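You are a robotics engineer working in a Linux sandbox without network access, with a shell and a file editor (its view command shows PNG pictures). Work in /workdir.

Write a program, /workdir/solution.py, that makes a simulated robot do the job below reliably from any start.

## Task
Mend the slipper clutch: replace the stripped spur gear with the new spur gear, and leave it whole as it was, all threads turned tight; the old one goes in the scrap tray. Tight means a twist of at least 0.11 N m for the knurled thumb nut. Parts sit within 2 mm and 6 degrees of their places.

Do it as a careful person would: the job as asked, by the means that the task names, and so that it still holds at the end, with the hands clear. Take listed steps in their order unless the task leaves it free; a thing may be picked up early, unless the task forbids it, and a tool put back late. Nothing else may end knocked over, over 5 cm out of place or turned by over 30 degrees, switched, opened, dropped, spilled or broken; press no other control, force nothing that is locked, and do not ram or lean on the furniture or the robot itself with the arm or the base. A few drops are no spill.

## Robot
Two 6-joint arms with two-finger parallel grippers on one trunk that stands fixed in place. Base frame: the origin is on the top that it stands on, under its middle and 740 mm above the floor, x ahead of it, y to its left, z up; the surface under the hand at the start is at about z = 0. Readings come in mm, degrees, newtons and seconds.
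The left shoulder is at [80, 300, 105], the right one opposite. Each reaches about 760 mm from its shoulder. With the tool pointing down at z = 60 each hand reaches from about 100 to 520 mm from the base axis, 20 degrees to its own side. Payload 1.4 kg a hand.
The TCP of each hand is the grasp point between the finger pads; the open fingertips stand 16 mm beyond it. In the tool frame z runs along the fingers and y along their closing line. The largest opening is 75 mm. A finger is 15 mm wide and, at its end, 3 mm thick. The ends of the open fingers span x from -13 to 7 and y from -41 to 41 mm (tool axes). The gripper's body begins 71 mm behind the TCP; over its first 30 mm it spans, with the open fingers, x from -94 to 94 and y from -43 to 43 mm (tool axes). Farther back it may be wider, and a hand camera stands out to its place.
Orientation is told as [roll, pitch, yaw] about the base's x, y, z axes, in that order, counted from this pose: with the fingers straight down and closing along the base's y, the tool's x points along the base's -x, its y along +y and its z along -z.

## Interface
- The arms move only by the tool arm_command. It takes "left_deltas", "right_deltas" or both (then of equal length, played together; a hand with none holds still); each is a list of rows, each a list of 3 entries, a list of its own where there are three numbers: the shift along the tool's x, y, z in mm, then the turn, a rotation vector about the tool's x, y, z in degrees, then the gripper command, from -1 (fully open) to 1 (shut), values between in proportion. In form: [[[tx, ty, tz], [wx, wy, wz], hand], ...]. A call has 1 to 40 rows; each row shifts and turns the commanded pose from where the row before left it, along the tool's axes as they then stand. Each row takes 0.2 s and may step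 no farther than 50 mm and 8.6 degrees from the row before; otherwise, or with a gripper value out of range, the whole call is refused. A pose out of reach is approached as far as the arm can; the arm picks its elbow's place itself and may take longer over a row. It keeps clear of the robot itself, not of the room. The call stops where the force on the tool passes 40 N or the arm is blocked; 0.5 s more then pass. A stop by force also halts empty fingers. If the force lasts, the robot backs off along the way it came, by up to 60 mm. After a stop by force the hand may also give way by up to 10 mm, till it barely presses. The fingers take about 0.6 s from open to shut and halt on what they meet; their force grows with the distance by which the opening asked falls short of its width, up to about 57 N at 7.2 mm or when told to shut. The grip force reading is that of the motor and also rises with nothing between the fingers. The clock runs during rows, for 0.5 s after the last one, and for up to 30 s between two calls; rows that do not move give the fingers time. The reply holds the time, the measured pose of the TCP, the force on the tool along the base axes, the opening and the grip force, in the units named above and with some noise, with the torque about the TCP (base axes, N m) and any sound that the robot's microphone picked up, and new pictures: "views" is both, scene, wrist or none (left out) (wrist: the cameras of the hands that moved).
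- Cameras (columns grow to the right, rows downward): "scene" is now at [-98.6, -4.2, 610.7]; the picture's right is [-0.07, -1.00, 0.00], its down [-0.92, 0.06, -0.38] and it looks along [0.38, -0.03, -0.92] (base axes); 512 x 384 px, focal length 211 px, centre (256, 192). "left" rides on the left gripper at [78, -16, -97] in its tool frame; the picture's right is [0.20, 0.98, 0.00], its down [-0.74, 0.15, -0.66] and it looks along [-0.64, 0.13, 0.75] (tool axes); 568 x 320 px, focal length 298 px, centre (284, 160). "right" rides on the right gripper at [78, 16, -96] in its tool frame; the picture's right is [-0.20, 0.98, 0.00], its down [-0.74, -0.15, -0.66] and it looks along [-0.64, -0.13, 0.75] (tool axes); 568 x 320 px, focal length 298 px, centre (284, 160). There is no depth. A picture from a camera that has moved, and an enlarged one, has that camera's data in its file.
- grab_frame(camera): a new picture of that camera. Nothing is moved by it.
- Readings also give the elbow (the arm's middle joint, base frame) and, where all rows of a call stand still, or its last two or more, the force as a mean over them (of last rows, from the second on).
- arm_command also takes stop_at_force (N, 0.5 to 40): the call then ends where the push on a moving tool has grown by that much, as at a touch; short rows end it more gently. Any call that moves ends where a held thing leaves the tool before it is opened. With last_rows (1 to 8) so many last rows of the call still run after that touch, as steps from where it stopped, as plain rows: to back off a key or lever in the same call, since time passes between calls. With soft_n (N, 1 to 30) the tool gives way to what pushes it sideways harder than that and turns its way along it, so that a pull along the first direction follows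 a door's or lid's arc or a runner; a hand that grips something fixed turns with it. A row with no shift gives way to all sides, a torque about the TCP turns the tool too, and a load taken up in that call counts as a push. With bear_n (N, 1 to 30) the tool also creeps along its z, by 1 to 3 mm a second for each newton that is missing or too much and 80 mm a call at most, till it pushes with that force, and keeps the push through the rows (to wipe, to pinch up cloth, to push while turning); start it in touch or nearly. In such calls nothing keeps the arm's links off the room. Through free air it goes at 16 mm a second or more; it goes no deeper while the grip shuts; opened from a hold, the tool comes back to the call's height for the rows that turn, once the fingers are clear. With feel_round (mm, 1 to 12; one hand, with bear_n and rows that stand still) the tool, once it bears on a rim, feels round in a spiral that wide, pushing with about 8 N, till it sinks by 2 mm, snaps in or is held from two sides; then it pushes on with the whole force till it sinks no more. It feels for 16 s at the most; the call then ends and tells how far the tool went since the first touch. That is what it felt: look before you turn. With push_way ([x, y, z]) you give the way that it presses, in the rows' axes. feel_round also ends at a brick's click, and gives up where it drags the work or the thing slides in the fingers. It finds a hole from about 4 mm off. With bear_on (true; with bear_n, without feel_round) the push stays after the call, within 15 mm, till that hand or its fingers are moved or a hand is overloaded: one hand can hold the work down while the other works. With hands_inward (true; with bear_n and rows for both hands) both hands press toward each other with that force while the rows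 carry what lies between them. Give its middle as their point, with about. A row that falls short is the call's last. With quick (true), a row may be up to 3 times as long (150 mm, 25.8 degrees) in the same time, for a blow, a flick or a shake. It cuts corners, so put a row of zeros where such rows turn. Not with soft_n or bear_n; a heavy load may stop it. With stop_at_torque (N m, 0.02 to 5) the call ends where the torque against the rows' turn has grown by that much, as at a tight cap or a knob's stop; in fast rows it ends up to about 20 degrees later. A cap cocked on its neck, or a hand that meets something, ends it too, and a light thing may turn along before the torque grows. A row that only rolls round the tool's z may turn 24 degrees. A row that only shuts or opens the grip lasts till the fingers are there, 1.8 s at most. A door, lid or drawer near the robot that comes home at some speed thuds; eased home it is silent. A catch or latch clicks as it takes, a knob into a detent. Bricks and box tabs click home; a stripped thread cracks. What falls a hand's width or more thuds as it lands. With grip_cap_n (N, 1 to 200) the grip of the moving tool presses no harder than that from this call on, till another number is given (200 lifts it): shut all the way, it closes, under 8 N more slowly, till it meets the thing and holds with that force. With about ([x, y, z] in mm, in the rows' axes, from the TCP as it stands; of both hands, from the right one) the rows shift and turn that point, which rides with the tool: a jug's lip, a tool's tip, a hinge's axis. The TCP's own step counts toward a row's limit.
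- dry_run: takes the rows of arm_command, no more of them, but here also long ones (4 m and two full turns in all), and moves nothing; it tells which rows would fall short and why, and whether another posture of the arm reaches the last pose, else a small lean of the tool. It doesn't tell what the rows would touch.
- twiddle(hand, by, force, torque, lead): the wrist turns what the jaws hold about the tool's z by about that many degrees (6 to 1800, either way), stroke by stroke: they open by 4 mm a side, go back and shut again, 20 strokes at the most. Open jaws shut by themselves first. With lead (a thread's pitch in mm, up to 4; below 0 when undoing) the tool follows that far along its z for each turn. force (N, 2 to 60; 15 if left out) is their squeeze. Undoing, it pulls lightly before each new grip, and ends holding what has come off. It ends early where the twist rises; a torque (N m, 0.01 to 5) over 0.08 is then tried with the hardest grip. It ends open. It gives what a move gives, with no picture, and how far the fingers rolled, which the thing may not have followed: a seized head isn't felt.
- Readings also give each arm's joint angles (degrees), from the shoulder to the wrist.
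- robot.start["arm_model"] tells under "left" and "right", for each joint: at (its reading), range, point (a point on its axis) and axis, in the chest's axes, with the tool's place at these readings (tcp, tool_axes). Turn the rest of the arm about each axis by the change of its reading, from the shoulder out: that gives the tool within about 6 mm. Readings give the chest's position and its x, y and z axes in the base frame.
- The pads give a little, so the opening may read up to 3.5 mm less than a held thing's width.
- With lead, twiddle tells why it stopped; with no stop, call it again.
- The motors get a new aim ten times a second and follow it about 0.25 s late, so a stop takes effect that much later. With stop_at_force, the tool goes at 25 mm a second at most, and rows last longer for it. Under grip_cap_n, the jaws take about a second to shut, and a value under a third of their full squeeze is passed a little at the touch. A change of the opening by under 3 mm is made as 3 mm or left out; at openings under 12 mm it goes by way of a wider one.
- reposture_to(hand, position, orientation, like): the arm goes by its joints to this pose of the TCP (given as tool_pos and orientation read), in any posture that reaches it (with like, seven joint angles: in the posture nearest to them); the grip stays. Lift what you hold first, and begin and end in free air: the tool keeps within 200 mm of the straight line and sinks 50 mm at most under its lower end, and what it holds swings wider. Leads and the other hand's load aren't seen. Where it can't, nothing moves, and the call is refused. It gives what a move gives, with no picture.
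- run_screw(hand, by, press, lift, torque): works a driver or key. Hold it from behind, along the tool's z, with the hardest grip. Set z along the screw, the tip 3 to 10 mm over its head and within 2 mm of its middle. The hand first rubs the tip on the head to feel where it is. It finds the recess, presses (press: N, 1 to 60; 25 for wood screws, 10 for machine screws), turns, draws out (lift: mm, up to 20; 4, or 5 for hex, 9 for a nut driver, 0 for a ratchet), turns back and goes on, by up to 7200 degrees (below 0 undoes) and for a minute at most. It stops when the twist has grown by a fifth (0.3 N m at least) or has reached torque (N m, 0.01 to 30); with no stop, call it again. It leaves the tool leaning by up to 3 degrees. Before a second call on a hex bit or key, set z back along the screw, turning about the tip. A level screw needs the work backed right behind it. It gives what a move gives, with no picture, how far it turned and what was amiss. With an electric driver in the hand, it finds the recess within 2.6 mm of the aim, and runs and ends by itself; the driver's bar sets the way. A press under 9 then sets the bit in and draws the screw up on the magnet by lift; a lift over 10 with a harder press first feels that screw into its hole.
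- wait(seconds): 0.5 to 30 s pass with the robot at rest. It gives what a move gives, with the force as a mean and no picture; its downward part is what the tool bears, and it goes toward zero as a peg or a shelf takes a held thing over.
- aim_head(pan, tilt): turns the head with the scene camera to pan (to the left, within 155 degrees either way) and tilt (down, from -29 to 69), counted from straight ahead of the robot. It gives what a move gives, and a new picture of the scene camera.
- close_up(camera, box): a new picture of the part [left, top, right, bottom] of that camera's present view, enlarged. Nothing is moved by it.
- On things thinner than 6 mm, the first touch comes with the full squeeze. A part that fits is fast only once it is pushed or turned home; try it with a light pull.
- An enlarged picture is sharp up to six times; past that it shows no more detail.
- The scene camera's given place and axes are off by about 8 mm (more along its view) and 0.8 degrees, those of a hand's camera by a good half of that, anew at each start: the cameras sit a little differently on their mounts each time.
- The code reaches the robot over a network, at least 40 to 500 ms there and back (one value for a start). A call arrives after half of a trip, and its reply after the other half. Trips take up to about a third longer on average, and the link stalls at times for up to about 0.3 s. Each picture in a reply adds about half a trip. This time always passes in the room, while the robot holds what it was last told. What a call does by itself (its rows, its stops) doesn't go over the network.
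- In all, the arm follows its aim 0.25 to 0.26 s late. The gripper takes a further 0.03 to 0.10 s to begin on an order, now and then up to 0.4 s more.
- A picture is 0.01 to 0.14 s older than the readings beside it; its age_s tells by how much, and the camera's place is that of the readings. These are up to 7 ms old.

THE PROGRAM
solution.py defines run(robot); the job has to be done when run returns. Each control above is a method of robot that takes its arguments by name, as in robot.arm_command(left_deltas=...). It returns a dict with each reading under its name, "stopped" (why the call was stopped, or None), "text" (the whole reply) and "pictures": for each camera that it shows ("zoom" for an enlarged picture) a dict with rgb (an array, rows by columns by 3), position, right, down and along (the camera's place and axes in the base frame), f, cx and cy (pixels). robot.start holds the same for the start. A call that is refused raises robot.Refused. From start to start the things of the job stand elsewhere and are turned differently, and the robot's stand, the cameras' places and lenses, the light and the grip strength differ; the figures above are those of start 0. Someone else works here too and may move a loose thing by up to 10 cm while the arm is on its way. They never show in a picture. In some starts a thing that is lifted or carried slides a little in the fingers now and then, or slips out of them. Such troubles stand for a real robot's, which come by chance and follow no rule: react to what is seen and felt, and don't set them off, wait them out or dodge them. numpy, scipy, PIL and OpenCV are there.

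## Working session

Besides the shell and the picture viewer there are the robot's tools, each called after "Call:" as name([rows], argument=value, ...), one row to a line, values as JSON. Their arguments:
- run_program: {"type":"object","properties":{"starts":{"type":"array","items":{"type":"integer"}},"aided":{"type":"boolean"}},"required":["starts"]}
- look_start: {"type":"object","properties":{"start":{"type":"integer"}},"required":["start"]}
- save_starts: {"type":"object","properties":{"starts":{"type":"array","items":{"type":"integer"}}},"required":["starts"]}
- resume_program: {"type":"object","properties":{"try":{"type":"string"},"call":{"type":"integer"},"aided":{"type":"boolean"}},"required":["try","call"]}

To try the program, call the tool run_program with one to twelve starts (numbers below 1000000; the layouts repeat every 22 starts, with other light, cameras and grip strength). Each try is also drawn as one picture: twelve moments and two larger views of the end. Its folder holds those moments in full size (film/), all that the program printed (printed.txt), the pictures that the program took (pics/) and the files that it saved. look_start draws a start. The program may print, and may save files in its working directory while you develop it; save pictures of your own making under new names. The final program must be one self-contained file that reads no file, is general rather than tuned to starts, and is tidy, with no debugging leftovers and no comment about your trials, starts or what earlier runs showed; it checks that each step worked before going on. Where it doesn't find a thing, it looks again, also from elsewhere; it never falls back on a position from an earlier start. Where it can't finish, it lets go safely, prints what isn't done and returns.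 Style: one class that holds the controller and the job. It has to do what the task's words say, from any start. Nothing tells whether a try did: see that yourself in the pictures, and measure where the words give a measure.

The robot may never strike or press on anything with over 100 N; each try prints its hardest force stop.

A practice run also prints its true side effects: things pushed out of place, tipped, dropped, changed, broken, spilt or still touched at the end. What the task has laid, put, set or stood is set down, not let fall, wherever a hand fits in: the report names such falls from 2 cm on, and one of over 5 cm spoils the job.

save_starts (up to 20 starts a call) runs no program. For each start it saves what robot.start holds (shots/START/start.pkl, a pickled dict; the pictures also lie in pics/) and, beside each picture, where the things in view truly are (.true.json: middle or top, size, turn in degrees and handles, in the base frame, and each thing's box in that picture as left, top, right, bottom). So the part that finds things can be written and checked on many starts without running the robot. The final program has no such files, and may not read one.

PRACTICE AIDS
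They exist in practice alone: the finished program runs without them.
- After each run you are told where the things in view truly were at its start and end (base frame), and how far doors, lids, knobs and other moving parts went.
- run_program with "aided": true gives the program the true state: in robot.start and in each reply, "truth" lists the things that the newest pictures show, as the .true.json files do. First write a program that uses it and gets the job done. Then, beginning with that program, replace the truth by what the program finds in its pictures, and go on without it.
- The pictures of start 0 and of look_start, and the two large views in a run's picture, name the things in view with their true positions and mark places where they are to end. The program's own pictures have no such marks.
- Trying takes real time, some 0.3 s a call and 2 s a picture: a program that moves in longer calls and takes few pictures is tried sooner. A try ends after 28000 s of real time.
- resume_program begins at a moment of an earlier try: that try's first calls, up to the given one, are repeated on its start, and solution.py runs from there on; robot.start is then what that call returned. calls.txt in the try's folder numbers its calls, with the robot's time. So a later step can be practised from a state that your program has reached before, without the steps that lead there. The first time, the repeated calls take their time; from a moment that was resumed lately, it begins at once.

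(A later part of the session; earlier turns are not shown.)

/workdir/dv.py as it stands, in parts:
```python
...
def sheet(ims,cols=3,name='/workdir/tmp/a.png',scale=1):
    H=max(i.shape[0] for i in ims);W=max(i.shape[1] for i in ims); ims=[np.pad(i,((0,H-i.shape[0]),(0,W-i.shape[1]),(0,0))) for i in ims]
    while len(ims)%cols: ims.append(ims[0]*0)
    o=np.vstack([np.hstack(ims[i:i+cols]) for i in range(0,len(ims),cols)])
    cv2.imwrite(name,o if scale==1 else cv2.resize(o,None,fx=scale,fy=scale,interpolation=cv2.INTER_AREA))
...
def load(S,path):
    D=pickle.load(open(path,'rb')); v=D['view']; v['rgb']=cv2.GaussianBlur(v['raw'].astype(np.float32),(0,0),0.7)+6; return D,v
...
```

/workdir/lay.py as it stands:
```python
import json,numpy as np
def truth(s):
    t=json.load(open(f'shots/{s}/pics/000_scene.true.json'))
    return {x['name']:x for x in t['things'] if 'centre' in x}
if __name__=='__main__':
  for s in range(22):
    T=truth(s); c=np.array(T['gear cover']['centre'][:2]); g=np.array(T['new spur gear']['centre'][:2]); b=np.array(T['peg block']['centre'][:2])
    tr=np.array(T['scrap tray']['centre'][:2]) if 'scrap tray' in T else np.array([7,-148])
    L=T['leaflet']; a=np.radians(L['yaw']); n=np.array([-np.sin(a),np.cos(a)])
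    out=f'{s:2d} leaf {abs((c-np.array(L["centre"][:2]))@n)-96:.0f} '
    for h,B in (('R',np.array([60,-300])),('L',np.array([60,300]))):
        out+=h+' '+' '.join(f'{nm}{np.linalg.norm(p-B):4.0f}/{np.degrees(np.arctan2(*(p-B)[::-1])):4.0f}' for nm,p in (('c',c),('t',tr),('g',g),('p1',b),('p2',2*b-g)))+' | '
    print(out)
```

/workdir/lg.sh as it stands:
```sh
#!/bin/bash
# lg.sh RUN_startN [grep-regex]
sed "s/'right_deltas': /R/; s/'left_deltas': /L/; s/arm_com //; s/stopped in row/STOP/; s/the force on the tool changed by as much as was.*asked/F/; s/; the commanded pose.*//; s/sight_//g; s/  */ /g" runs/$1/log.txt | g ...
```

```bash
cd /workdir && echo == 5;  W=180 ./lg.sh 025_start5 | grep -v dry_run | grep -m1 -A32 '>>> pick_up new'; echo == 8;  W=180 ./lg.sh 025_start8 | grep -v dry_run | grep -m1 -A14 '>>> work_with' | cut -c1-120
```

```text
== 5
[230 443s] >>> pick_up new gear
[231 445s] {L4} [211.8, 303.8, 162.9] [1.9, -15.1, -3.6] F [-0.4, 1.2, -0.1] T [0.02, 0.03, -0.01] w 60.6 0.1 
[237 449s] {L7} [164.4, 250.0, 83.6] [0.6, -0.2, -5.8] F [2.1, -1.4, 1.0] T [0.0, 0.03, 0.03] w 60.6 0.0 
[238 449s] f051 home_in share 1.00 moved [ 2.05 -4.46 -5.62 0.02 0.03 0.02] at [163.7 242.1 15.1 0. ]
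[239 450s] {L2} [167.7, 245.6, 48.9] [0.9, -0.3, -7.1] F [-0.1, -0.8, 1.4] T [-0.02, 0.05, 0.03] w 60.6 0.1 
[240 451s] {L2, 'stop_at_force': 5} [166.9, 245.0, 39.5] [0.9, -0.2, -7.1] F [0.6, 0.4, -0.2] T [-0.02, 0.01, -0.02] w 60.6 0.0 
[241 451s] f052 pick_up share 0.93 moved [ 0.21 -0.87 -0.34 0.17 0.01 -0.43] at [164.1 241.1 14.8 -0.4]
[242 452s] {L2, 'stop_at_force': 5} [167.5, 245.1, 34.6] [0.9, -0.1, -7.5] F [-0.4, 1.1, 1.2] T [0.03, 0.04, -0.01] w 60.6 0.1 
[243 455s] TRUTH new spur gear ([165.0, 243.0, 24.0], -127.0, 0) -> ([166.0, 243.0, 24.0], -127.0, 2)
[243 455s] {L6, 'grip_cap_n': 40} [167.3, 244.8, 33.5] [0.9, -0.1, -7.7] F [0.0, 1.2, -0.3] T [0.0, -0.01, -0.01] w 42.1 39.4 
[244 456s] {L4} [167.1, 244.8, 45.1] [0.9, -0.2, -7.7] F [0.3, 0.0, -2.0] T [0.04, 0.0, -0.01] w 42.1 39.6 
[245 456s] f053 held<pick_up share 0.97 moved [ 0.2 0.24 0.75 1.98 0.49 -0. ] at [-0.4 0.4 15.7 -4.1]
[245 456s] f054 held<pick_up share 0.97 moved [-0.7 0.13 1.98 2.05 0.55 -0. ] at [ 0.5 0.2 14.4 -4.1]
[245 456s] >>> slide_on new gear
[247 465s] {L34} [194.0, 1.3, 139.9] [-0.8, 0.0, -108.0] F [0.2, -0.2, 0.5] T [0.04, 0.01, 0.02] w 42.1 39.2 
[248 465s] f055 clutch share 0.95 moved [ 0.44 -0.08 0.66 0.03 -0.14 0.12] at [ 189. 3. 0.6 -134.4]
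[249 465s] f056 held<bring_over_shaft share 0.92 moved [-0.21 -0. 0.33 -0.04 -0.23 -0. ] at [-0.2 0.3 15.3 -4.1]
[249 465s] f057 held<bring_over_shaft share 0.92 moved [-0.89 -0.06 1.25 -0.05 -0.2 -0. ] at [ 0.5 0.2 14.4 -4.1]
[250 466s] {L1} [193.9, 0.8, 135.1] [-0.9, 0.1, -108.0] F [0.5, -2.0, 0.7] T [0.03, 0.0, 0.03] w 42.1 39.0 
[251 467s] {L1} [193.0, -0.1, 135.9] [-0.9, 0.0, -108.2] F [-0.1, 0.7, -0.6] T [0.02, -0.02, -0.01] w 42.1 39.5 
[252 468s] {L1} [192.6, 0.6, 135.5] [-1.0, 0.5, -107.8] F [0.6, -1.9, 0.4] T [0.01, -0.01, -0.01] w 42.1 39.4 
[253 469s] {L1} [192.8, 0.0, 136.7] [-1.0, 0.5, -107.8] F [-0.2, 1.6, -1.8] T [-0.06, 0.03, -0.03] w 42.1 39.0 
[253 469s] >>> lower_onto_shaft
[254 470s] {L17, 'stop_at_force': 5} [192.8, 0.4, 129.9] [-1.0, 0.4, -107.8] F [-0.1, 0.4, -1.8] T [-0.01, -0.02, 0.02] w 42.1 39.4 STOP 4 (left hand): F
[255 474s] {L15, 'stop_at_force': 9} [193.0, -0.3, 89.6] [-0.7, -0.3, -107.6] F [0.4, -1.9, 2.7] T [0.05, 0.05, -0.02] w 42.1 39.2 STOP 15 (left hand): F
[255 474s] <<< lower_onto_shaft [ 0.14 0.55 70.45 0.33 -0.36 34.46]
[256 476s] TRUTH new spur gear ([166.0, 243.0, 24.0], -127.0, 2) -> ([187.0, 4.0, 76.0], 133.0, 0)
[256 476s] {L4} [192.7, 0.2, 89.5] [-0.9, 0.0, -107.7] F [-0.6, 1.3, -0.6] T [0.0, -0.01, 0.03] w 59.0 0.0 
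[257 477s] {L1} [192.8, 0.9, 98.0] [-1.0, 0.2, -107.7] F [0.8, -0.9, -0.6] T [0.0, 0.04, -0.02] w 59.0 0.0 
[257 477s] CHECKPOINT plate
[257 477s] >>> handle left slipper plate
[257 477s] >>> work_with left
[257 477s] <<< work_with (array([-0.53, -0.04, 0.82, -0.31, -0.92, 3. ]), array([ 0.14, 0.49, 8.36, -0.29, 0.3 , 0.11]), array([ 189.57, 3.17, -0. , -0.18, 0. , -134.53]))
== 8
[12 31s] >>> work_with right
[13 36s] {R4} [398.5, -298.0, 130.8] [0.2, -0.1, 0.0] F [-0.2, -0.3, -0.9] T [0.02, 0.02, 0.0] w 74.9 0.0 
[14 38s] {R7} [209.4, -298.2, 157.4] [0.1, -15.2, 0.2] F [0.8, -0.8, 1.5] T [0.02, -0.01, 0.04] w 74.9 0.2 
[15 38s] f006 fingers<work_with share 0.54 moved [-3.26 -5.81 4.41 0.02 0.02 0.1 ] at [-3.2 -5.8 4.4 0.1]
[17 42s] {R8} [193.5, -231.8, 160.7] [0.1, -14.9, 26.7] F [0.8, 0.7, 1.8] T [-0.01, 0.05, 0.05] w 74.9 0.0 
[18 42s] f007 fingers<work_with share 0.70 moved [-2.99 -5.74 5.14 0.03 0.07 0.25] at [-2.8 -5.7 5.1 0.2]
[19 44s] {R4} [276.3, -192.2, 152.3] [0.0, -0.3, 26.6] F [-1.5, -1.5, -1.3] T [-0.03, -0.04, -0.02] w 74.9 0.0 
[20 44s] f008 clutch share 0.48 moved [-10.01 -6. -0.45 -0.21 0.11 1.41] at [ 350.7 -162.8 -0.4 137.1]
[21 46s] {R5} [326.6, -186.9, 150.8] [0.0, -0.2, 66.4] F [-3.6, -2.0, -1.3] T [0.04, -0.01, -0.02] w 74.9 0.1 
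[22 46s] f009 clutch share 0.42 moved [-9.76 -6.96 -1.08 -0.01 0.04 1.68] at [ 350.9 -162.1 -1.1 137.4]
[23 49s] {R4} [343.4, -203.8, 150.5] [0.3, 0.0, 96.6] F [0.9, 1.7, 1.8] T [-0.01, 0.01, -0.02] w 74.9 0.0 
[24 49s] f010 clutch share 0.52 moved [-9.49 -5.96 -0.71 -0.11 0.32 1.33] at [ 350.4 -162.8 -0.7 137. ]
[25 53s] {R14} [321.4, -155.3, 149.4] [-0.3, -0.1, -13.7] F [1.4, 1.0, 0.7] T [0.02, 0.04, 0.04] w 74.9 0.1 
[26 53s] f011 clutch share 0.49 moved [-2.72 1.23 -0.1 0.13 -0.12 0.11] at [ 347.1 -164.7 -0.1 136.9]
[27 55s] {R4} [317.4, -130.4, 150.0] [-0.2, -0.3, -43.8] F [-2.5, -1.1, -1.9] T [0.02, 0.0, 0.04] w 74.9 0.1 
```

```bash
cd /workdir && echo == 5;  W=160 ./lg.sh 025_start5 | grep -v dry_run | grep -m1 -A30 '>>> pick_up slipper'; W=200 ./lg.sh 025_start5 'TRUTH (new|slip)'; echo == 8;  W=200 ./lg.sh 025_start8 'TRUTH (new|slip)|!!!' | head -20; python3 -c "
import lay; print(lay.truth(5)['leaflet'], lay.truth(5)['peg block'])"
```

```text
== 5
[257 477s] >>> pick_up slipper plate
[258 479s] {L4} [193.4, 1.3, 98.9] [-1.1, 0.2, -107.6] F [0.2, -1.2, 0.8] T [-0.01, -0.02, 0.03] w 41.8 39.2 
[260 485s] TRUTH new spur gear ([187.0, 4.0, 76.0], 133.0, 0) -> ([333.0, 237.0, 55.0], -135.0, 2)
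[260 485s] {L23} [333.2, 238.9, 72.7] [1.0, -0.5, -16.8] F [-1.6, 0.0, 0.6] T [0.0, 0.02, -0.01] w 41.8 39.0 
[261 485s] f058 home_in share 0.60 moved [-3.45 0.22 0.74 -0.01 0.01 0.01] at [329.9 238.2 -1. -81.6]
[262 486s] TRUTH new spur gear ([333.0, 237.0, 55.0], -135.0, 2) -> ([334.0, 240.0, 26.0], -135.0, 2)
[262 486s] {L1} [333.6, 241.4, 43.4] [1.0, -0.5, -16.3] F [0.7, -0.2, 1.4] T [0.0, 0.03, -0.03] w 41.8 39.7 
[263 488s] TRUTH new spur gear ([334.0, 240.0, 26.0], -135.0, 2) -> ([333.0, 240.0, 16.0], -135.0, 2)
[263 488s] {L3, 'stop_at_force': 5} [333.0, 241.4, 34.0] [1.0, -0.3, -16.3] F [-1.2, 0.5, -0.6] T [-0.03, 0.02, 0.0] w 41.8 40.1 STOP 3 (left hand): F
[264 489s] {L1, 'stop_at_force': 9} [332.6, 241.4, 33.8] [1.0, -0.3, -16.3] F [-1.4, -0.2, -0.7] T [-0.04, 0.03, 0.0] w 41.8 39.2 STOP 1 (left hand): F
[265 490s] {L1, 'stop_at_force': 14} [332.5, 241.5, 33.2] [1.0, -0.4, -16.3] F [2.4, -0.2, 10.5] T [-0.12, 0.01, 0.02] w 41.8 39.6 
[266 491s] TRUTH new spur gear ([333.0, 240.0, 16.0], -135.0, 2) -> ([333.0, 240.0, 16.0], -135.0, 1)
[266 491s] {L1, 'stop_at_force': 14} [332.5, 241.5, 32.7] [0.9, -0.2, -16.3] F [1.7, -0.4, 16.0] T [-0.17, 0.03, 0.06] w 41.8 40.1 
[266 491s] !!! pick_up the hand met something on its way down
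[266 491s] >>> work_with left
[266 491s] <<< work_with (array([-0.51, -0.04, 0.82, -0.32, -0.92, 3. ]), array([ 0.14, 0.49, 8.36, -0.29, 0.3 , 0.11]), array([ 189.46, 3.12, -0. , -0.18, 0. ,
[266 491s] CHECKPOINT recover
[266 491s] >>> recover slipper plate
[267 492s] TRUTH new spur gear ([333.0, 240.0, 16.0], -135.0, 1) -> ([333.0, 240.0, 16.0], -135.0, 0)
[267 492s] {L4} [333.2, 241.1, 27.3] [0.9, 0.1, -16.3] F [0.0, -0.3, 0.4] T [0.01, 0.04, 0.01] w 55.8 0.0 
[267 492s] >>> seek_again slipper plate
[269 495s] {L9} [266.1, 256.1, 150.0] [1.0, -0.4, -16.3] F [-0.4, 0.3, -0.1] T [-0.04, 0.0, -0.03] w 55.8 0.1 
[269 495s] >>> seek slipper plate
[271 495s] f059 seek<seek_again share 0.17 moved [ 5.57 -3.33 -3.3 -0.02 0.02 -0. ] at [345.1 245.6 -4.4 -0. ]
[272 495s] f060 seek<seek_again share 0.22 moved [ 9.27 -0.17 -4.28 0.02 -0.01 -0. ] at [342.4 232.6 -5.3 -0. ]
[281 495s] <<< seek None
[283 502s] {L13} [276.1, 196.9, 150.2] [0.3, -0.9, 33.5] F [-2.3, 0.9, -1.3] T [-0.02, -0.01, -0.04] w 55.8 0.1 
[283 502s] >>> seek slipper plate
[285 502s] f061 seek<seek_again share 0.20 moved [ 4.97 6.07 -3.62 0. 0.03 0. ] at [345.4 245. -4.7 0. ]
[286 502s] f062 seek<seek_again share 0.18 moved [ 6.56 3.22 -1.35 -0.03 -0.01 -0. ] at [336.1 254.6 -2.4 -0. ]
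[291 502s] f063 seek<seek_again share 0.49 moved [ 5.09 -3.25 -7.14 -0.01 -0.05 -0. ] at [359.6 102.6 -8.2 -0. ]
[162 347s] TRUTH slipper spring ([187.0, 4.0, 99.0], -135.0, 0) -> ([202.0, 161.0, 7.0], -112.0, 0)
[181 377s] TRUTH slipper plate ([187.0, 4.0, 86.0], -135.0, 0) -> ([334.0, 238.0, 6.0], -82.0, 0)
[243 455s] TRUTH new spur gear ([165.0, 243.0, 24.0], -127.0, 0) -> ([166.0, 243.0, 24.0], -127.0, 2)
[256 476s] TRUTH new spur gear ([166.0, 243.0, 24.0], -127.0, 2) -> ([187.0, 4.0, 76.0], 133.0, 0)
[260 485s] TRUTH new spur gear ([187.0, 4.0, 76.0], 133.0, 0) -> ([333.0, 237.0, 55.0], -135.0, 2)
[262 486s] TRUTH new spur gear ([333.0, 237.0, 55.0], -135.0, 2) -> ([334.0, 240.0, 26.0], -135.0, 2)
[263 488s] TRUTH new spur gear ([334.0, 240.0, 26.0], -135.0, 2) -> ([333.0, 240.0, 16.0], -135.0, 2)
[266 491s] TRUTH new spur gear ([333.0, 240.0, 16.0], -135.0, 2) -> ([333.0, 240.0, 16.0], -135.0, 1)
[267 492s] TRUTH new spur gear ([333.0, 240.0, 16.0], -135.0, 1) -> ([333.0, 240.0, 16.0], -135.0, 0)
== 8
[28 55s] !!! work_with the hand's camera could not be set against the clutch
[181 394s] TRUTH slipper spring ([350.0, -166.0, 99.0], -45.0, 0) -> ([192.0, -137.0, 7.0], -18.0, 0)
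[192 410s] TRUTH slipper plate ([350.0, -166.0, 86.0], -45.0, 0) -> ([350.0, -166.0, 86.0], -45.0, 1)
[202 428s] TRUTH slipper plate ([350.0, -166.0, 86.0], -45.0, 1) -> ([153.0, -57.0, 6.0], 0.0, 0)
[243 498s] TRUTH new spur gear ([84.0, -123.0, 24.0], -57.0, 0) -> ([84.0, -123.0, 24.0], -57.0, 1)
[254 516s] TRUTH new spur gear ([84.0, -123.0, 24.0], -57.0, 1) -> ([350.0, -166.0, 76.0], -130.0, 0)
[258 527s] TRUTH new spur gear ([350.0, -166.0, 76.0], -130.0, 0) -> ([150.0, -57.0, 54.0], -48.0, 2)
[261 530s] TRUTH new spur gear ([150.0, -57.0, 54.0], -48.0, 2) -> ([126.0, -119.0, 132.0], -48.0, 2)
[265 534s] TRUTH new spur gear ([126.0, -119.0, 132.0], -48.0, 2) -> ([171.0, -57.0, 76.0], -52.0, 2)
[267 536s] TRUTH new spur gear ([171.0, -57.0, 76.0], -52.0, 2) -> ([151.0, -60.0, 22.0], -48.0, 2)
[268 538s] TRUTH new spur gear ([151.0, -60.0, 22.0], -48.0, 2) -> ([152.0, -59.0, 17.0], -48.0, 2)
[270 540s] TRUTH new spur gear ([152.0, -59.0, 17.0], -48.0, 2) -> ([152.0, -60.0, 16.0], -48.0, 1)
[271 542s] !!! pick_up the hand met something on its way down
[272 544s] TRUTH new spur gear ([152.0, -60.0, 16.0], -48.0, 1) -> ([151.0, -61.0, 16.0], -48.0, 0)
[323 599s] !!! pick_up the arm was stopped on its way
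[386 652s] !!! work_with the hand's camera could not be set against the clutch
[402 670s] !!! work_with the hand's camera could not be set against the clutch
[418 688s] !!! work_with the hand's camera could not be set against the clutch
[434 706s] !!! work_with the hand's camera could not be set against the clutch
[434 706s] !!! handle the hand's camera could not be set against the clutch
{'name': 'leaflet', 'centre': [419.0, -44.0, 133.0], 'size': [420.0, 193.0, 265.0], 'yaw': -137.0, 'tilt': 0, 'foot_top_z': [0.0, 265.0], 'box': [248, 16, 391, 185]} {'name': 'peg block', 'centre': [134.0, 201.0, 13.0], 'size': [170.0, 64.0, 25.0], 'yaw': -127.0, 'tilt': 0, 'foot_top_z': [0.0, 25.0], 'box': [192, 162, 237, 208]}
```

```bash
cd /workdir && python3 - <<'E'
import cv2,dv
dv.sheet([cv2.imread(f'runs/025_start{a}/f{b:03d}.jpg') for a,b in ((8,1),(8,6),(8,7),(8,8),(16,6),(16,7))],3)
E
W=140 ./lg.sh 025_start16 'f0[01]|!!!' | head -24;  W=140 ./lg.sh 025_start8 'f0[012]|!!!' | head -24
```

```text
[3 1s] f001 seek<seek_in_scene share 0.95 moved [-1.88 2.28 0.09 0.68 -0.98 -8.22] at [ 179.1 -18.3 0. -134.2]
[6 24s] f002 seek<seek_in_scene share 0.83 moved [ 0.16 2.75 -0. -0.11 0.23 -8.04] at [ 0.3 -174.5 0. 46. ]
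[9 30s] f003 seek<seek_in_scene share 0.25 moved [ 0.87 0.99 -1.45 -0. 0.01 -0. ] at [154.3 -36.9 18.5 -0. ]
[11 30s] f004 seek<seek_in_scene share 0.18 moved [-0.79 -0.5 -2.04 0.01 0. 0. ] at [ 14.6 -149. 18. 0. ]
[13 30s] f005 seek<seek_in_scene share 1.00 moved [-0.43 -1.04 -0.8 -0.04 -0.04 0. ] at [399.4 174.4 19.2 -0. ]
[16 40s] f006 fingers<work_with share 0.93 moved [-5.2 -3.05 1.19 -0.23 0.16 0.19] at [-5. -2.9 1.3 0.2]
[19 45s] f007 fingers<work_with share 0.82 moved [ 0.01 -0.04 0.01 -0.06 0.07 -0.06] at [ 0. -0. 0. -0.1]
[21 47s] f008 clutch share 0.30 moved [-24.52 -12.38 -25.58 -3.96 5.72 -0.64] at [ 189.3 18.6 -24.3 -134.7]
[23 50s] f009 clutch share 0.20 moved [-21.88 -20.88 -3.88 -1.72 3.58 -1.41] at [ 181.6 17.7 -3.3 -135.6]
[25 52s] f010 clutch share 0.29 moved [ 2.42 -20.39 -3.02 -3.93 0.54 -2.1 ] at [ 159.2 -1. -2.7 -136.3]
[27 56s] f011 clutch share 0.25 moved [-22.15 -21.96 -8.11 -1.7 6.62 -2.68] at [ 184.6 21.9 -6.7 -136.8]
[29 59s] f012 clutch share 0.22 moved [-12.11 -26.45 -21.76 -3.57 2.73 -2.65] at [ 167.9 15.6 -21.2 -136.8]
[29 59s] !!! work_with the hand's camera could not be set against the clutch
[32 66s] f013 fingers<work_with share 0.93 moved [-0.06 -0.01 -0.01 -0.03 0.13 -0.03] at [-0. -0. -0. -0.]
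[35 71s] f014 fingers<work_with share 0.69 moved [-0. -0.03 0. -0.03 0.06 -0.03] at [ 0. -0. 0. -0.]
[37 73s] f015 clutch share 0.28 moved [-24.21 -12.66 -24.76 -3.53 5.64 -0.95] at [ 189.3 18. -23.5 -135. ]
[39 76s] f016 clutch share 0.90 moved [-45.09 -15.99 -0.96 -4.8 -0.13 -2.13] at [ 193.7 30.2 -0.7 -136.4]
[41 78s] f017 clutch share 0.94 moved [ 0.41 -0.52 -1.1 -0.27 0.19 0.16] at [ 199.5 -0.5 -1.1 -137.3]
[43 83s] f018 clutch share 0.92 moved [ 3.11 0.2 0.74 0.04 -0.65 -0.3 ] at [ 199. -7.6 0.7 -137.1]
[45 85s] f019 clutch share 0.96 moved [-0.19 0.52 -0.61 -0.08 0.08 0.16] at [ 206.2 -5.2 -0.6 -137.8]
[461 957s] !!! pick_up the hand met something on its way down
[485 982s] !!! pick_up the hand met something on its way down
[509 1008s] !!! pick_up the hand met something on its way down
[533 1034s] !!! pick_up the hand met something on its way down
[3 1s] f001 seek<seek_in_scene share 0.58 moved [ 8.75 0.14 0.01 0.39 -0.23 -8.33] at [ 338.9 -160.3 -0. 135.7]
[6 25s] f002 seek<seek_in_scene share 0.71 moved [-2.38 2.5 -0.01 -0.06 -0.25 -7.81] at [ 494.9 -339. -0. 136.2]
[9 31s] f003 seek<seek_in_scene share 0.42 moved [-0.87 -2.84 -0.24 0. 0.03 -0. ] at [ 450.3 -308.9 19.8 -0. ]
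[10 31s] f004 seek<seek_in_scene share 0.23 moved [ 3.72 -4.9 4.53 0. -0. -0. ] at [ 505.2 -105.1 24.5 -0. ]
[12 31s] f005 seek<seek_in_scene share 1.00 moved [-0.18 0.78 0.72 -0.01 -0.01 -0. ] at [ 71.3 -119.7 20.7 -0. ]
[15 38s] f006 fingers<work_with share 0.54 moved [-3.26 -5.81 4.41 0.02 0.02 0.1 ] at [-3.2 -5.8 4.4 0.1]
[18 42s] f007 fingers<work_with share 0.70 moved [-2.99 -5.74 5.14 0.03 0.07 0.25] at [-2.8 -5.7 5.1 0.2]
[20 44s] f008 clutch share 0.48 moved [-10.01 -6. -0.45 -0.21 0.11 1.41] at [ 350.7 -162.8 -0.4 137.1]
[22 46s] f009 clutch share 0.42 moved [-9.76 -6.96 -1.08 -0.01 0.04 1.68] at [ 350.9 -162.1 -1.1 137.4]
[24 49s] f010 clutch share 0.52 moved [-9.49 -5.96 -0.71 -0.11 0.32 1.33] at [ 350.4 -162.8 -0.7 137. ]
[26 53s] f011 clutch share 0.49 moved [-2.72 1.23 -0.1 0.13 -0.12 0.11] at [ 347.1 -164.7 -0.1 136.9]
[28 55s] f012 clutch share 0.57 moved [-0.83 0.85 -0.26 0.32 -0.25 0.31] at [ 345.6 -163.1 -0.3 137.1]
[28 55s] !!! work_with the hand's camera could not be set against the clutch
[31 60s] f013 fingers<work_with share 0.75 moved [-0.11 0.06 -0.03 0.01 0.02 0.09] at [-0. 0.1 -0. 0.1]
[34 63s] f014 fingers<work_with share 0.69 moved [-0.05 0.04 0.05 0.01 0.02 0.05] at [-0. 0. 0. 0.]
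[36 65s] f015 clutch share 0.50 moved [-6.04 -3.51 0.05 -0.01 -0. 1.26] at [ 345.8 -161.9 0.1 136.9]
[38 68s] f016 clutch share 0.46 moved [ 0.35 -0.43 0.18 0.09 -0.07 0.13] at [ 344.8 -161.3 0.2 136.9]
[40 70s] f017 clutch share 0.51 moved [0.02 0.17 0.25 0.03 0.02 0.03] at [ 344.8 -162. 0.3 136.7]
[42 74s] f018 clutch share 0.42 moved [-1. 0.56 -0.06 0.03 0.02 0.03] at [ 345.6 -162.5 -0.1 136.7]
[44 76s] f019 clutch share 0.55 moved [-0.09 0.24 -0.31 0.06 -0.13 0.19] at [ 345. -161.5 -0.3 136.9]
[48 80s] f020 clutch share 0.55 moved [-0.24 0.98 -0.3 0.08 -0.03 0.07] at [ 344.4 -162.3 -0.3 136.7]
[50 84s] f021 clutch share 0.44 moved [ 0.03 0.34 -0.19 0.02 -0.04 -0.04] at [ 343.6 -161.8 -0.2 136. ]
[57 95s] f022 held<take_off share 0.30 moved [-0.62 -0.37 -0.29 -0.28 -0.43 -1.32] at [ -0.7 0.4 29.6 -178.6]
[57 95s] f023 held<take_off share 0.37 moved [-9.54 -6.15 1.76 2.43 -4.99 1.37] at [ -7.3 5.1 27.9 178.6]
```

View /workdir/tmp/a.png

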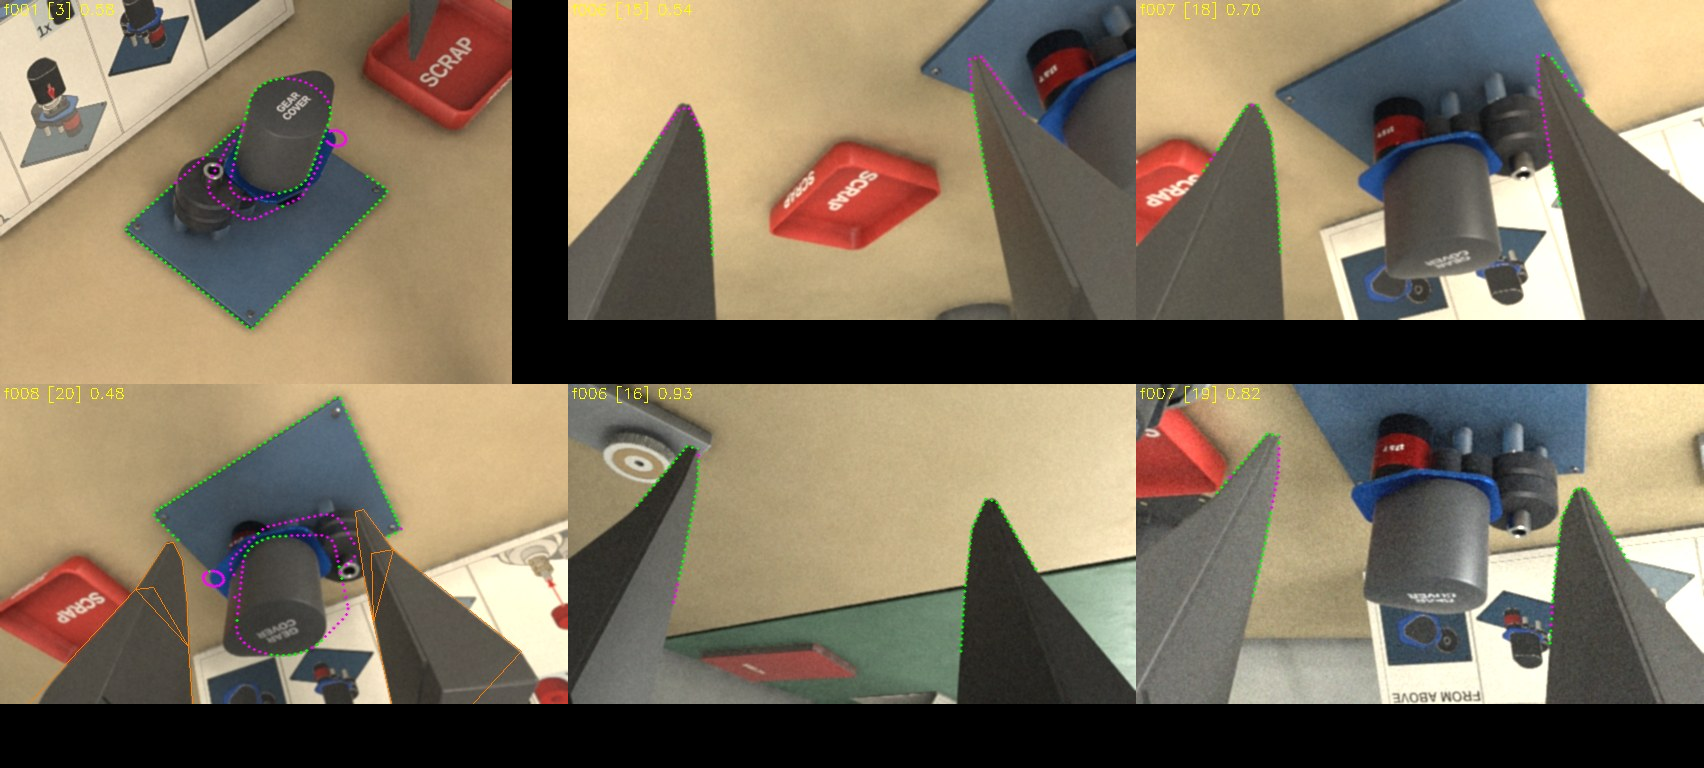

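```bash
cd /workdir && echo == 16; W=210 ./lg.sh 025_start16 | grep -m1 -A15 '>>> pick_up gear cover' ; echo == 18; W=170 ./lg.sh 025_start18 | grep -v dry_run | grep -m1 -A22 'held thing left'; echo == 12;  W=170 ./lg.sh 025_start12 | grep -v dry_run | grep -m1 -A13 '>>> scrap'; W=170 ./lg.sh 025_start12 | grep -v dry_run | grep -B6 'not between'; python3 - <<'E'
import pickle
for s in (0,5,11,16,18,21):
    d=pickle.load(open(f'shots/{s}/start.pkl','rb')); print(s,d['right_tool_pos'],d['right_orientation'],d['left_tool_pos'])
E
```

```text
== 16
[441 933s] >>> pick_up gear cover
[442 937s] {L4} [199.3, 20.0, 135.2] [-2.1, 3.0, -64.3] F [-0.3, 0.0, -0.1] T [-0.01, 0.02, -0.04] w 70.7 0.0 
[443 937s] dry_run {L16} []
[444 937s] dry_run {L22} []
[445 937s] dry_run {L17} []
[446 937s] dry_run {L22} []
[447 937s] dry_run {L18} []
[448 937s] dry_run {L22} []
[449 937s] dry_run {L18} []
[450 937s] dry_run {L23} []
[451 937s] dry_run {L20} []
[452 937s] dry_run {L23} []
[453 937s] dry_run {L16} []
[454 937s] dry_run {L22} ['every row is in reach']
[455 948s] {L17} [79.0, 119.7, 131.1] [-1.6, 4.8, -84.3] F [0.0, -1.5, 1.3] T [0.03, 0.02, 0.04] w 70.7 0.0 
[456 948s] f088 home_in share 0.83 moved [ 3.83 4.52 -7.17 0.02 0.06 -7.47] at [ 83.2 97.5 -0.9 -91.5]
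== 18
[253 448s] {L23} [267.6, 217.4, 152.1] [0.0, 1.3, -25.2] F [0.5, -0.3, 0.0] T [0.0, -0.02, -0.04] w 24.2 0.1 STOP 9 (left hand): the held thing left the tool
[253 448s] !!! slide_on the new gear slipped out of the fingers
[253 448s] >>> work_with left
[253 448s] <<< work_with (array([ 1.06, -0.29, 0.36, -1.66, 0.02, -2.6 ]), array([-2.03, -3.94, -1.69, -0.1 , -0.28, -0.08]), array([ 189.22, 3.46, -0. , -0.17, 0. , -135
[253 448s] CHECKPOINT recover
[253 448s] >>> recover new gear
[254 450s] TRUTH new spur gear ([318.0, 243.0, 24.0], -155.0, 2) -> ([273.0, 247.0, 16.0], -133.0, 0)
[254 450s] {L4} [267.7, 217.6, 152.1] [-0.1, 1.3, -25.0] F [0.1, 0.6, 1.2] T [-0.01, -0.02, 0.02] w 56.9 0.1 
[254 450s] >>> seek_again new gear
[256 452s] {L5} [202.6, 242.2, 153.9] [0.1, 1.5, -18.6] F [-1.0, 0.5, -1.3] T [0.02, -0.02, 0.04] w 56.9 0.1 
[256 452s] >>> seek new gear
[258 452s] f058 seek<seek_again share 0.99 moved [-5.33 0.15 8.29 0.31 0.04 -0. ] at [277.8 248.1 8.3 -0. ]
[258 452s] <<< seek [277.75 248.13 8.29 0. 0. -0. ]
[258 452s] >>> pick_up new gear
[259 453s] {L4} [202.5, 242.7, 153.7] [0.2, 1.4, -18.5] F [-0.7, 0.4, 0.0] T [-0.02, -0.01, 0.01] w 60.8 0.0 
[261 456s] {L9} [272.3, 250.4, 71.0] [0.2, 1.5, -9.8] F [0.2, 0.1, 1.5] T [-0.01, 0.05, 0.05] w 60.8 0.0 
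[262 456s] f059 home_in share 1.00 moved [-0.18 -1.99 0.08 0.01 0.02 0. ] at [277.6 246.1 8.4 0. ]
[263 457s] {L1} [273.0, 249.3, 42.5] [0.2, 1.5, -9.9] F [0.5, 0.1, 1.8] T [0.01, 0.05, 0.0] w 60.8 0.0 
[264 458s] {L2, 'stop_at_force': 5} [272.0, 249.4, 41.6] [0.2, 1.6, -9.9] F [-1.0, -0.2, 0.2] T [0.01, 0.05, 0.0] w 60.8 0.1 STOP 2 (left hand): F
[265 459s] {L2, 'stop_at_force': 9} [271.3, 249.3, 41.5] [0.2, 1.7, -10.0] F [-1.2, 0.1, 0.3] T [0.01, 0.0, -0.02] w 60.8 0.1 STOP 2 (left hand): F
[266 460s] {L2, 'stop_at_force': 14} [270.9, 249.3, 41.3] [0.1, 1.9, -10.0] F [-1.3, 0.9, 0.7] T [-0.06, -0.01, 0.0] w 60.8 0.1 STOP 2 (left hand): F
[267 462s] {L2, 'stop_at_force': 14} [270.4, 249.1, 41.3] [-0.2, 2.2, -10.0] F [2.8, -0.5, 0.0] T [0.05, 0.04, 0.02] w 60.8 0.2 STOP 2 (left hand): F
[267 462s] !!! pick_up the hand met something on its way down
== 12
[207 399s] >>> scrap stripped gear
[213 412s] {R22} [459.6, -382.9, 88.1] [-2.5, 4.4, -88.2] F [0.0, -1.1, 0.9] T [0.01, 0.03, 0.05] w 41.9 37.1 
[214 412s] f041 home_in share 0.98 moved [-2.49 -8.4 0.1 -0.01 0.04 2.3 ] at [ 481.4 -373.5 0.1 136.7]
[215 414s] {R2} [467.3, -378.9, 54.9] [-2.4, 4.3, -87.6] F [0.1, 0.3, 0.6] T [0.02, 0.0, 0.03] w 41.9 36.9 
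[216 414s] f042 held<scrap share 0.83 moved [ 0.02 -0.04 -0.38 -0.73 0.68 -0. ] at [-0.7 -0. 16.6 29.9]
[216 414s] f043 held<scrap share 0.84 moved [ 0.44 0.09 -1.03 -0.91 0.58 -0. ] at [-1.1 -0.2 17.2 29.9]
[217 415s] {R1} [466.3, -377.8, 30.9] [-2.4, 3.2, -87.5] F [0.7, -0.2, -0.4] T [0.02, 0.02, 0.02] w 41.9 36.9 
[218 417s] {R6, 'stop_at_force': 5} [466.8, -377.5, 20.0] [-2.5, 3.3, -87.5] F [1.5, -0.2, 1.6] T [-0.01, -0.02, 0.0] w 41.9 37.1 STOP 6 (right hand): F
[219 419s] TRUTH stripped spur gear ([315.0, -202.0, 76.0], -45.0, 0) -> ([461.0, -381.0, 8.0], -117.0, 0)
[219 419s] TRUTH scrap tray ([467.0, -382.0, 13.0], -45.0, 0) -> ([461.0, -382.0, 13.0], -45.0, 0)
[219 419s] {R4} [467.8, -377.3, 19.9] [-2.4, 3.4, -87.5] F [-1.3, 0.0, 1.3] T [0.0, -0.04, 0.02] w 57.0 0.2 
[220 420s] {R2} [466.7, -375.6, 41.6] [-2.2, 3.6, -87.4] F [-3.4, 1.5, -0.6] T [0.01, -0.03, 0.01] w 56.7 0.0 
[220 420s] CHECKPOINT gear
[220 420s] >>> handle right new gear
[426 810s] TRUTH gear cover ([280.0, -441.0, 29.0], -8.0, 0) -> ([280.0, -455.0, 29.0], -9.0, 0)
[426 810s] {R12, 'stop_at_force': 5} [277.3, -364.4, 32.7] [0.4, 3.3, -17.8] F [-0.9, 0.0, 0.9] T [0.02, 0.0, 0.0] w 70.7 0.2 
[427 811s] {R1} [277.2, -364.4, 32.8] [0.4, 3.3, -17.8] F [0.2, 0.5, -0.7] T [-0.03, 0.01, -0.04] w 70.7 0.1 
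[428 812s] {R1} [277.2, -364.5, 32.8] [0.4, 3.3, -18.2] F [1.0, 0.2, -0.5] T [0.0, 0.03, -0.01] w 70.7 0.1 
[429 813s] {R1} [276.6, -364.6, 33.5] [0.0, 3.2, -18.1] F [1.1, -1.3, 0.1] T [0.01, 0.01, 0.0] w 70.7 0.1 
[430 813s] f080 pick_up share 0.00 moved [-0. -0. -0. 0. 0. 0.] at [ 290.9 -361.6 -1.8 -15. ]
[430 813s] !!! pick_up the gear cover is not between the fingers
0 [307.0, -299.2, 130.8] [-0.1, 0.0, -0.2] [399.4, 298.3, 117.8]
5 [308.3, -298.4, 130.5] [0.1, -0.3, -0.2] [398.2, 297.8, 133.0]
11 [306.1, -297.9, 180.6] [0.3, -28.3, -0.2] [399.9, 297.9, 114.4]
16 [307.0, -298.2, 180.8] [0.1, -28.6, -0.1] [397.0, 297.7, 144.2]
18 [398.5, -298.6, 181.1] [0.2, -28.7, -0.2] [398.0, 297.7, 138.4]
21 [307.3, -298.2, 130.7] [0.1, 0.0, -0.2] [398.7, 297.8, 125.0]
```

```bash
cd /workdir && ls && wc -l src/*.py && cat src/a_geo.py src/b_arm.py
```

```text
__pycache__
ba.py
devwrap.py
dv.py
fits.py
full.py
hist.py
kin.py
lay.py
lg.sh
lib0.py
mk.sh
old
pics
probe1.py
runs
shots
show.py
solution.py
src
start0
t1.py
t10.py
t11.py
t12.py
t13.py
t14.py
t15.py
t16.py
t17.py
t18.py
t19.py
t2.py
t3.py
t4.py
t5.py
t6.py
t7.py
t8.py
t9.py
tmp
  141 src/a_geo.py
   45 src/b_arm.py
  209 src/c_vis.py
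   71 src/d_shapes.py
  808 src/e_ctl.py
 1274 total
"""Mend the slipper clutch: swap its stripped spur gear for the new one and rebuild it.

All lengths are in mm and all angles in degrees. Poses are 4 x 4 matrices. Things are found by
fitting the outlines of their known shapes to the pictures, and the errors of the arms and of the
camera mounts are learnt from the same pictures while the job goes on.
"""
from types import SimpleNamespace

import cv2
import numpy as np
from numpy.lib.stride_tricks import sliding_window_view
from scipy.spatial.transform import Rotation

# ---------------------------------------------------------------------------------------------
# Poses
# ---------------------------------------------------------------------------------------------

POINTING_DOWN = np.diag([-1.0, 1.0, -1.0, 1.0])


def pose(position=(0, 0, 0), turn=(0, 0, 0)):
    """The pose with this position and rotation vector."""
    matrix = np.eye(4)
    matrix[:3, :3] = cv2.Rodrigues(np.radians(np.asarray(turn, float)))[0]
    matrix[:3, 3] = position
    return matrix


def inverse(matrix):
    result = np.eye(4)
    result[:3, :3] = matrix[:3, :3].T
    result[:3, 3] = -matrix[:3, :3].T @ matrix[:3, 3]
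    return result


def carry(matrix, points):
    """Points of a pose's own frame, told in the frame that the pose is given in."""
    return np.asarray(points, float) @ matrix[:3, :3].T + matrix[:3, 3]


def turn_of(matrix):
    return Rotation.from_matrix(matrix[:3, :3]).as_rotvec(degrees=True)


def offset_of(start, end):
    """The shift and the turn that lead from one pose to another, in the first one's axes."""
    step = inverse(start) @ end
    return np.r_[step[:3, 3], turn_of(step)]


def between(start, end, share):
    offset = offset_of(start, end) * share
    return start @ pose(offset[:3], offset[3:])


def nearest_on(line, target):
    """The pose nearest to the target on a line through poses."""
    poses = (between(start, end, share) for start, end in zip(line, line[1:]) for share in np.linspace(0, 1, 11))
    return min(poses, key=lambda step: norm(offset_of(step, target)))


def raised(matrix, by):
    return pose((0, 0, by)) @ matrix


def variances(*spreads):
    return np.diag(np.square(np.array(spreads, float)))


def upright(position, yaw=0.0):
    return pose(position, (0, 0, yaw))


def yaw_of(matrix):
    """Heading of an upright thing, or of a tool that points down."""
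    return np.degrees(np.arctan2(-matrix[0, 1], matrix[1, 1]))


def tilt_of(matrix):
    return np.degrees(np.arccos(np.clip(matrix[2, 2], -1, 1)))


def tool_pose(position, yaw, lean=0.0):
    """The tool pointing down; with a lean, the fingers point away from the hand's camera."""
    return upright(position, yaw) @ POINTING_DOWN @ pose(turn=(0, -lean, 0))


def wrap(angle):
    return (angle + 180.0) % 360.0 - 180.0


def bearing(vector):
    return np.degrees(np.arctan2(vector[1], vector[0]))


def heading(angle):
    return np.array([np.cos(np.radians(angle)), np.sin(np.radians(angle))])


def norm(vector):
    return float(np.linalg.norm(vector))


def apart(first, second):
    """The level distance between two poses."""
    return norm(first[:2, 3] - second[:2, 3])


def ring(radius, centre=(0, 0), count=48):
    angles = np.linspace(0, 2 * np.pi, count, endpoint=False)
    return np.c_[np.cos(angles), np.sin(angles)] * radius + centre


def rounded(centres, radius):
    """Outline of a convex shape whose corners are arcs round these centres."""
    return hull_of(np.vstack([ring(radius, centre, 36) for centre in centres]))


def oblong(half_x, half_y, radius):
    corners = [(i * (half_x - radius), j * (half_y - radius)) for i in (-1, 1) for j in (-1, 1)]
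    return rounded(corners, radius)


def hull_order(points):
    return cv2.convexHull(points.astype(np.float32), returnPoints=False)[:, 0]


def hull_of(points):
    return points[hull_order(points)]


def prism(outline, bottom, top):
    return np.vstack([np.c_[outline, np.full(len(outline), z)] for z in (bottom, top)])


def outside_by(polygon, points):
    """How far points lie outside a convex polygon that is in the order of hull_of."""
    sides = np.roll(polygon, -1, 0) - polygon
    normals = np.c_[sides[:, 1], -sides[:, 0]] / (np.hypot(*sides.T)[:, None] + 1e-9)
    return (points @ normals.T - (polygon * normals).sum(1)).max(-1)


# ---------------------------------------------------------------------------------------------
# Arm kinematics
# ---------------------------------------------------------------------------------------------

MOVING_JOINTS = [0, 1, 3, 4, 5, 6]


def read_chain(model, chest):
    """The arm's six moving joints, in the base frame."""
    axes = np.array(model["axis"])[MOVING_JOINTS] @ chest[:3, :3].T
    tool = pose(model["tcp"])
    tool[:3, :3] = Rotation.from_matrix(np.array(model["tool_axes"]).T).as_matrix()
    return {"at": np.array(model["at"])[MOVING_JOINTS],
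            "range": np.array(model["range"])[MOVING_JOINTS],
            "axes": axes / np.linalg.norm(axes, axis=1, keepdims=True),
            "points": carry(chest, np.array(model["point"])[MOVING_JOINTS]),
            "tool": chest @ tool}


def forward(chain, joints):
    """The tool's pose, and each joint's axis and a point on it, at these joint angles."""
    moved, axes, points = np.eye(4), [], []
    for axis, point, change in zip(chain["axes"], chain["points"], joints - chain["at"]):
        axes.append(moved[:3, :3] @ axis)
        points.append(carry(moved, point))
        step = pose(turn=axis * change)
        step[:3, 3] = point - step[:3, :3] @ point
        moved = moved @ step
    return moved @ chain["tool"], np.array(axes), np.array(points)


def backward(chain, target, joints):
    """Joint angles for a tool pose, sought from the given ones; None where there are none."""
    for _ in range(40):
        tool, axes, points = forward(chain, joints)
        error = np.r_[target[:3, 3] - tool[:3, 3], 3.5 * turn_of(target @ inverse(tool))]
        if norm(error) < 0.02:
            return joints
        slopes = np.vstack([np.radians(np.cross(axes, tool[:3, 3] - points)).T, 3.5 * axes.T])
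        step = np.linalg.solve(slopes.T @ slopes + 1e-3 * np.eye(6), slopes.T @ error)
        joints = joints + step * min(1.0, 20 / np.abs(step).max())
    return None
```

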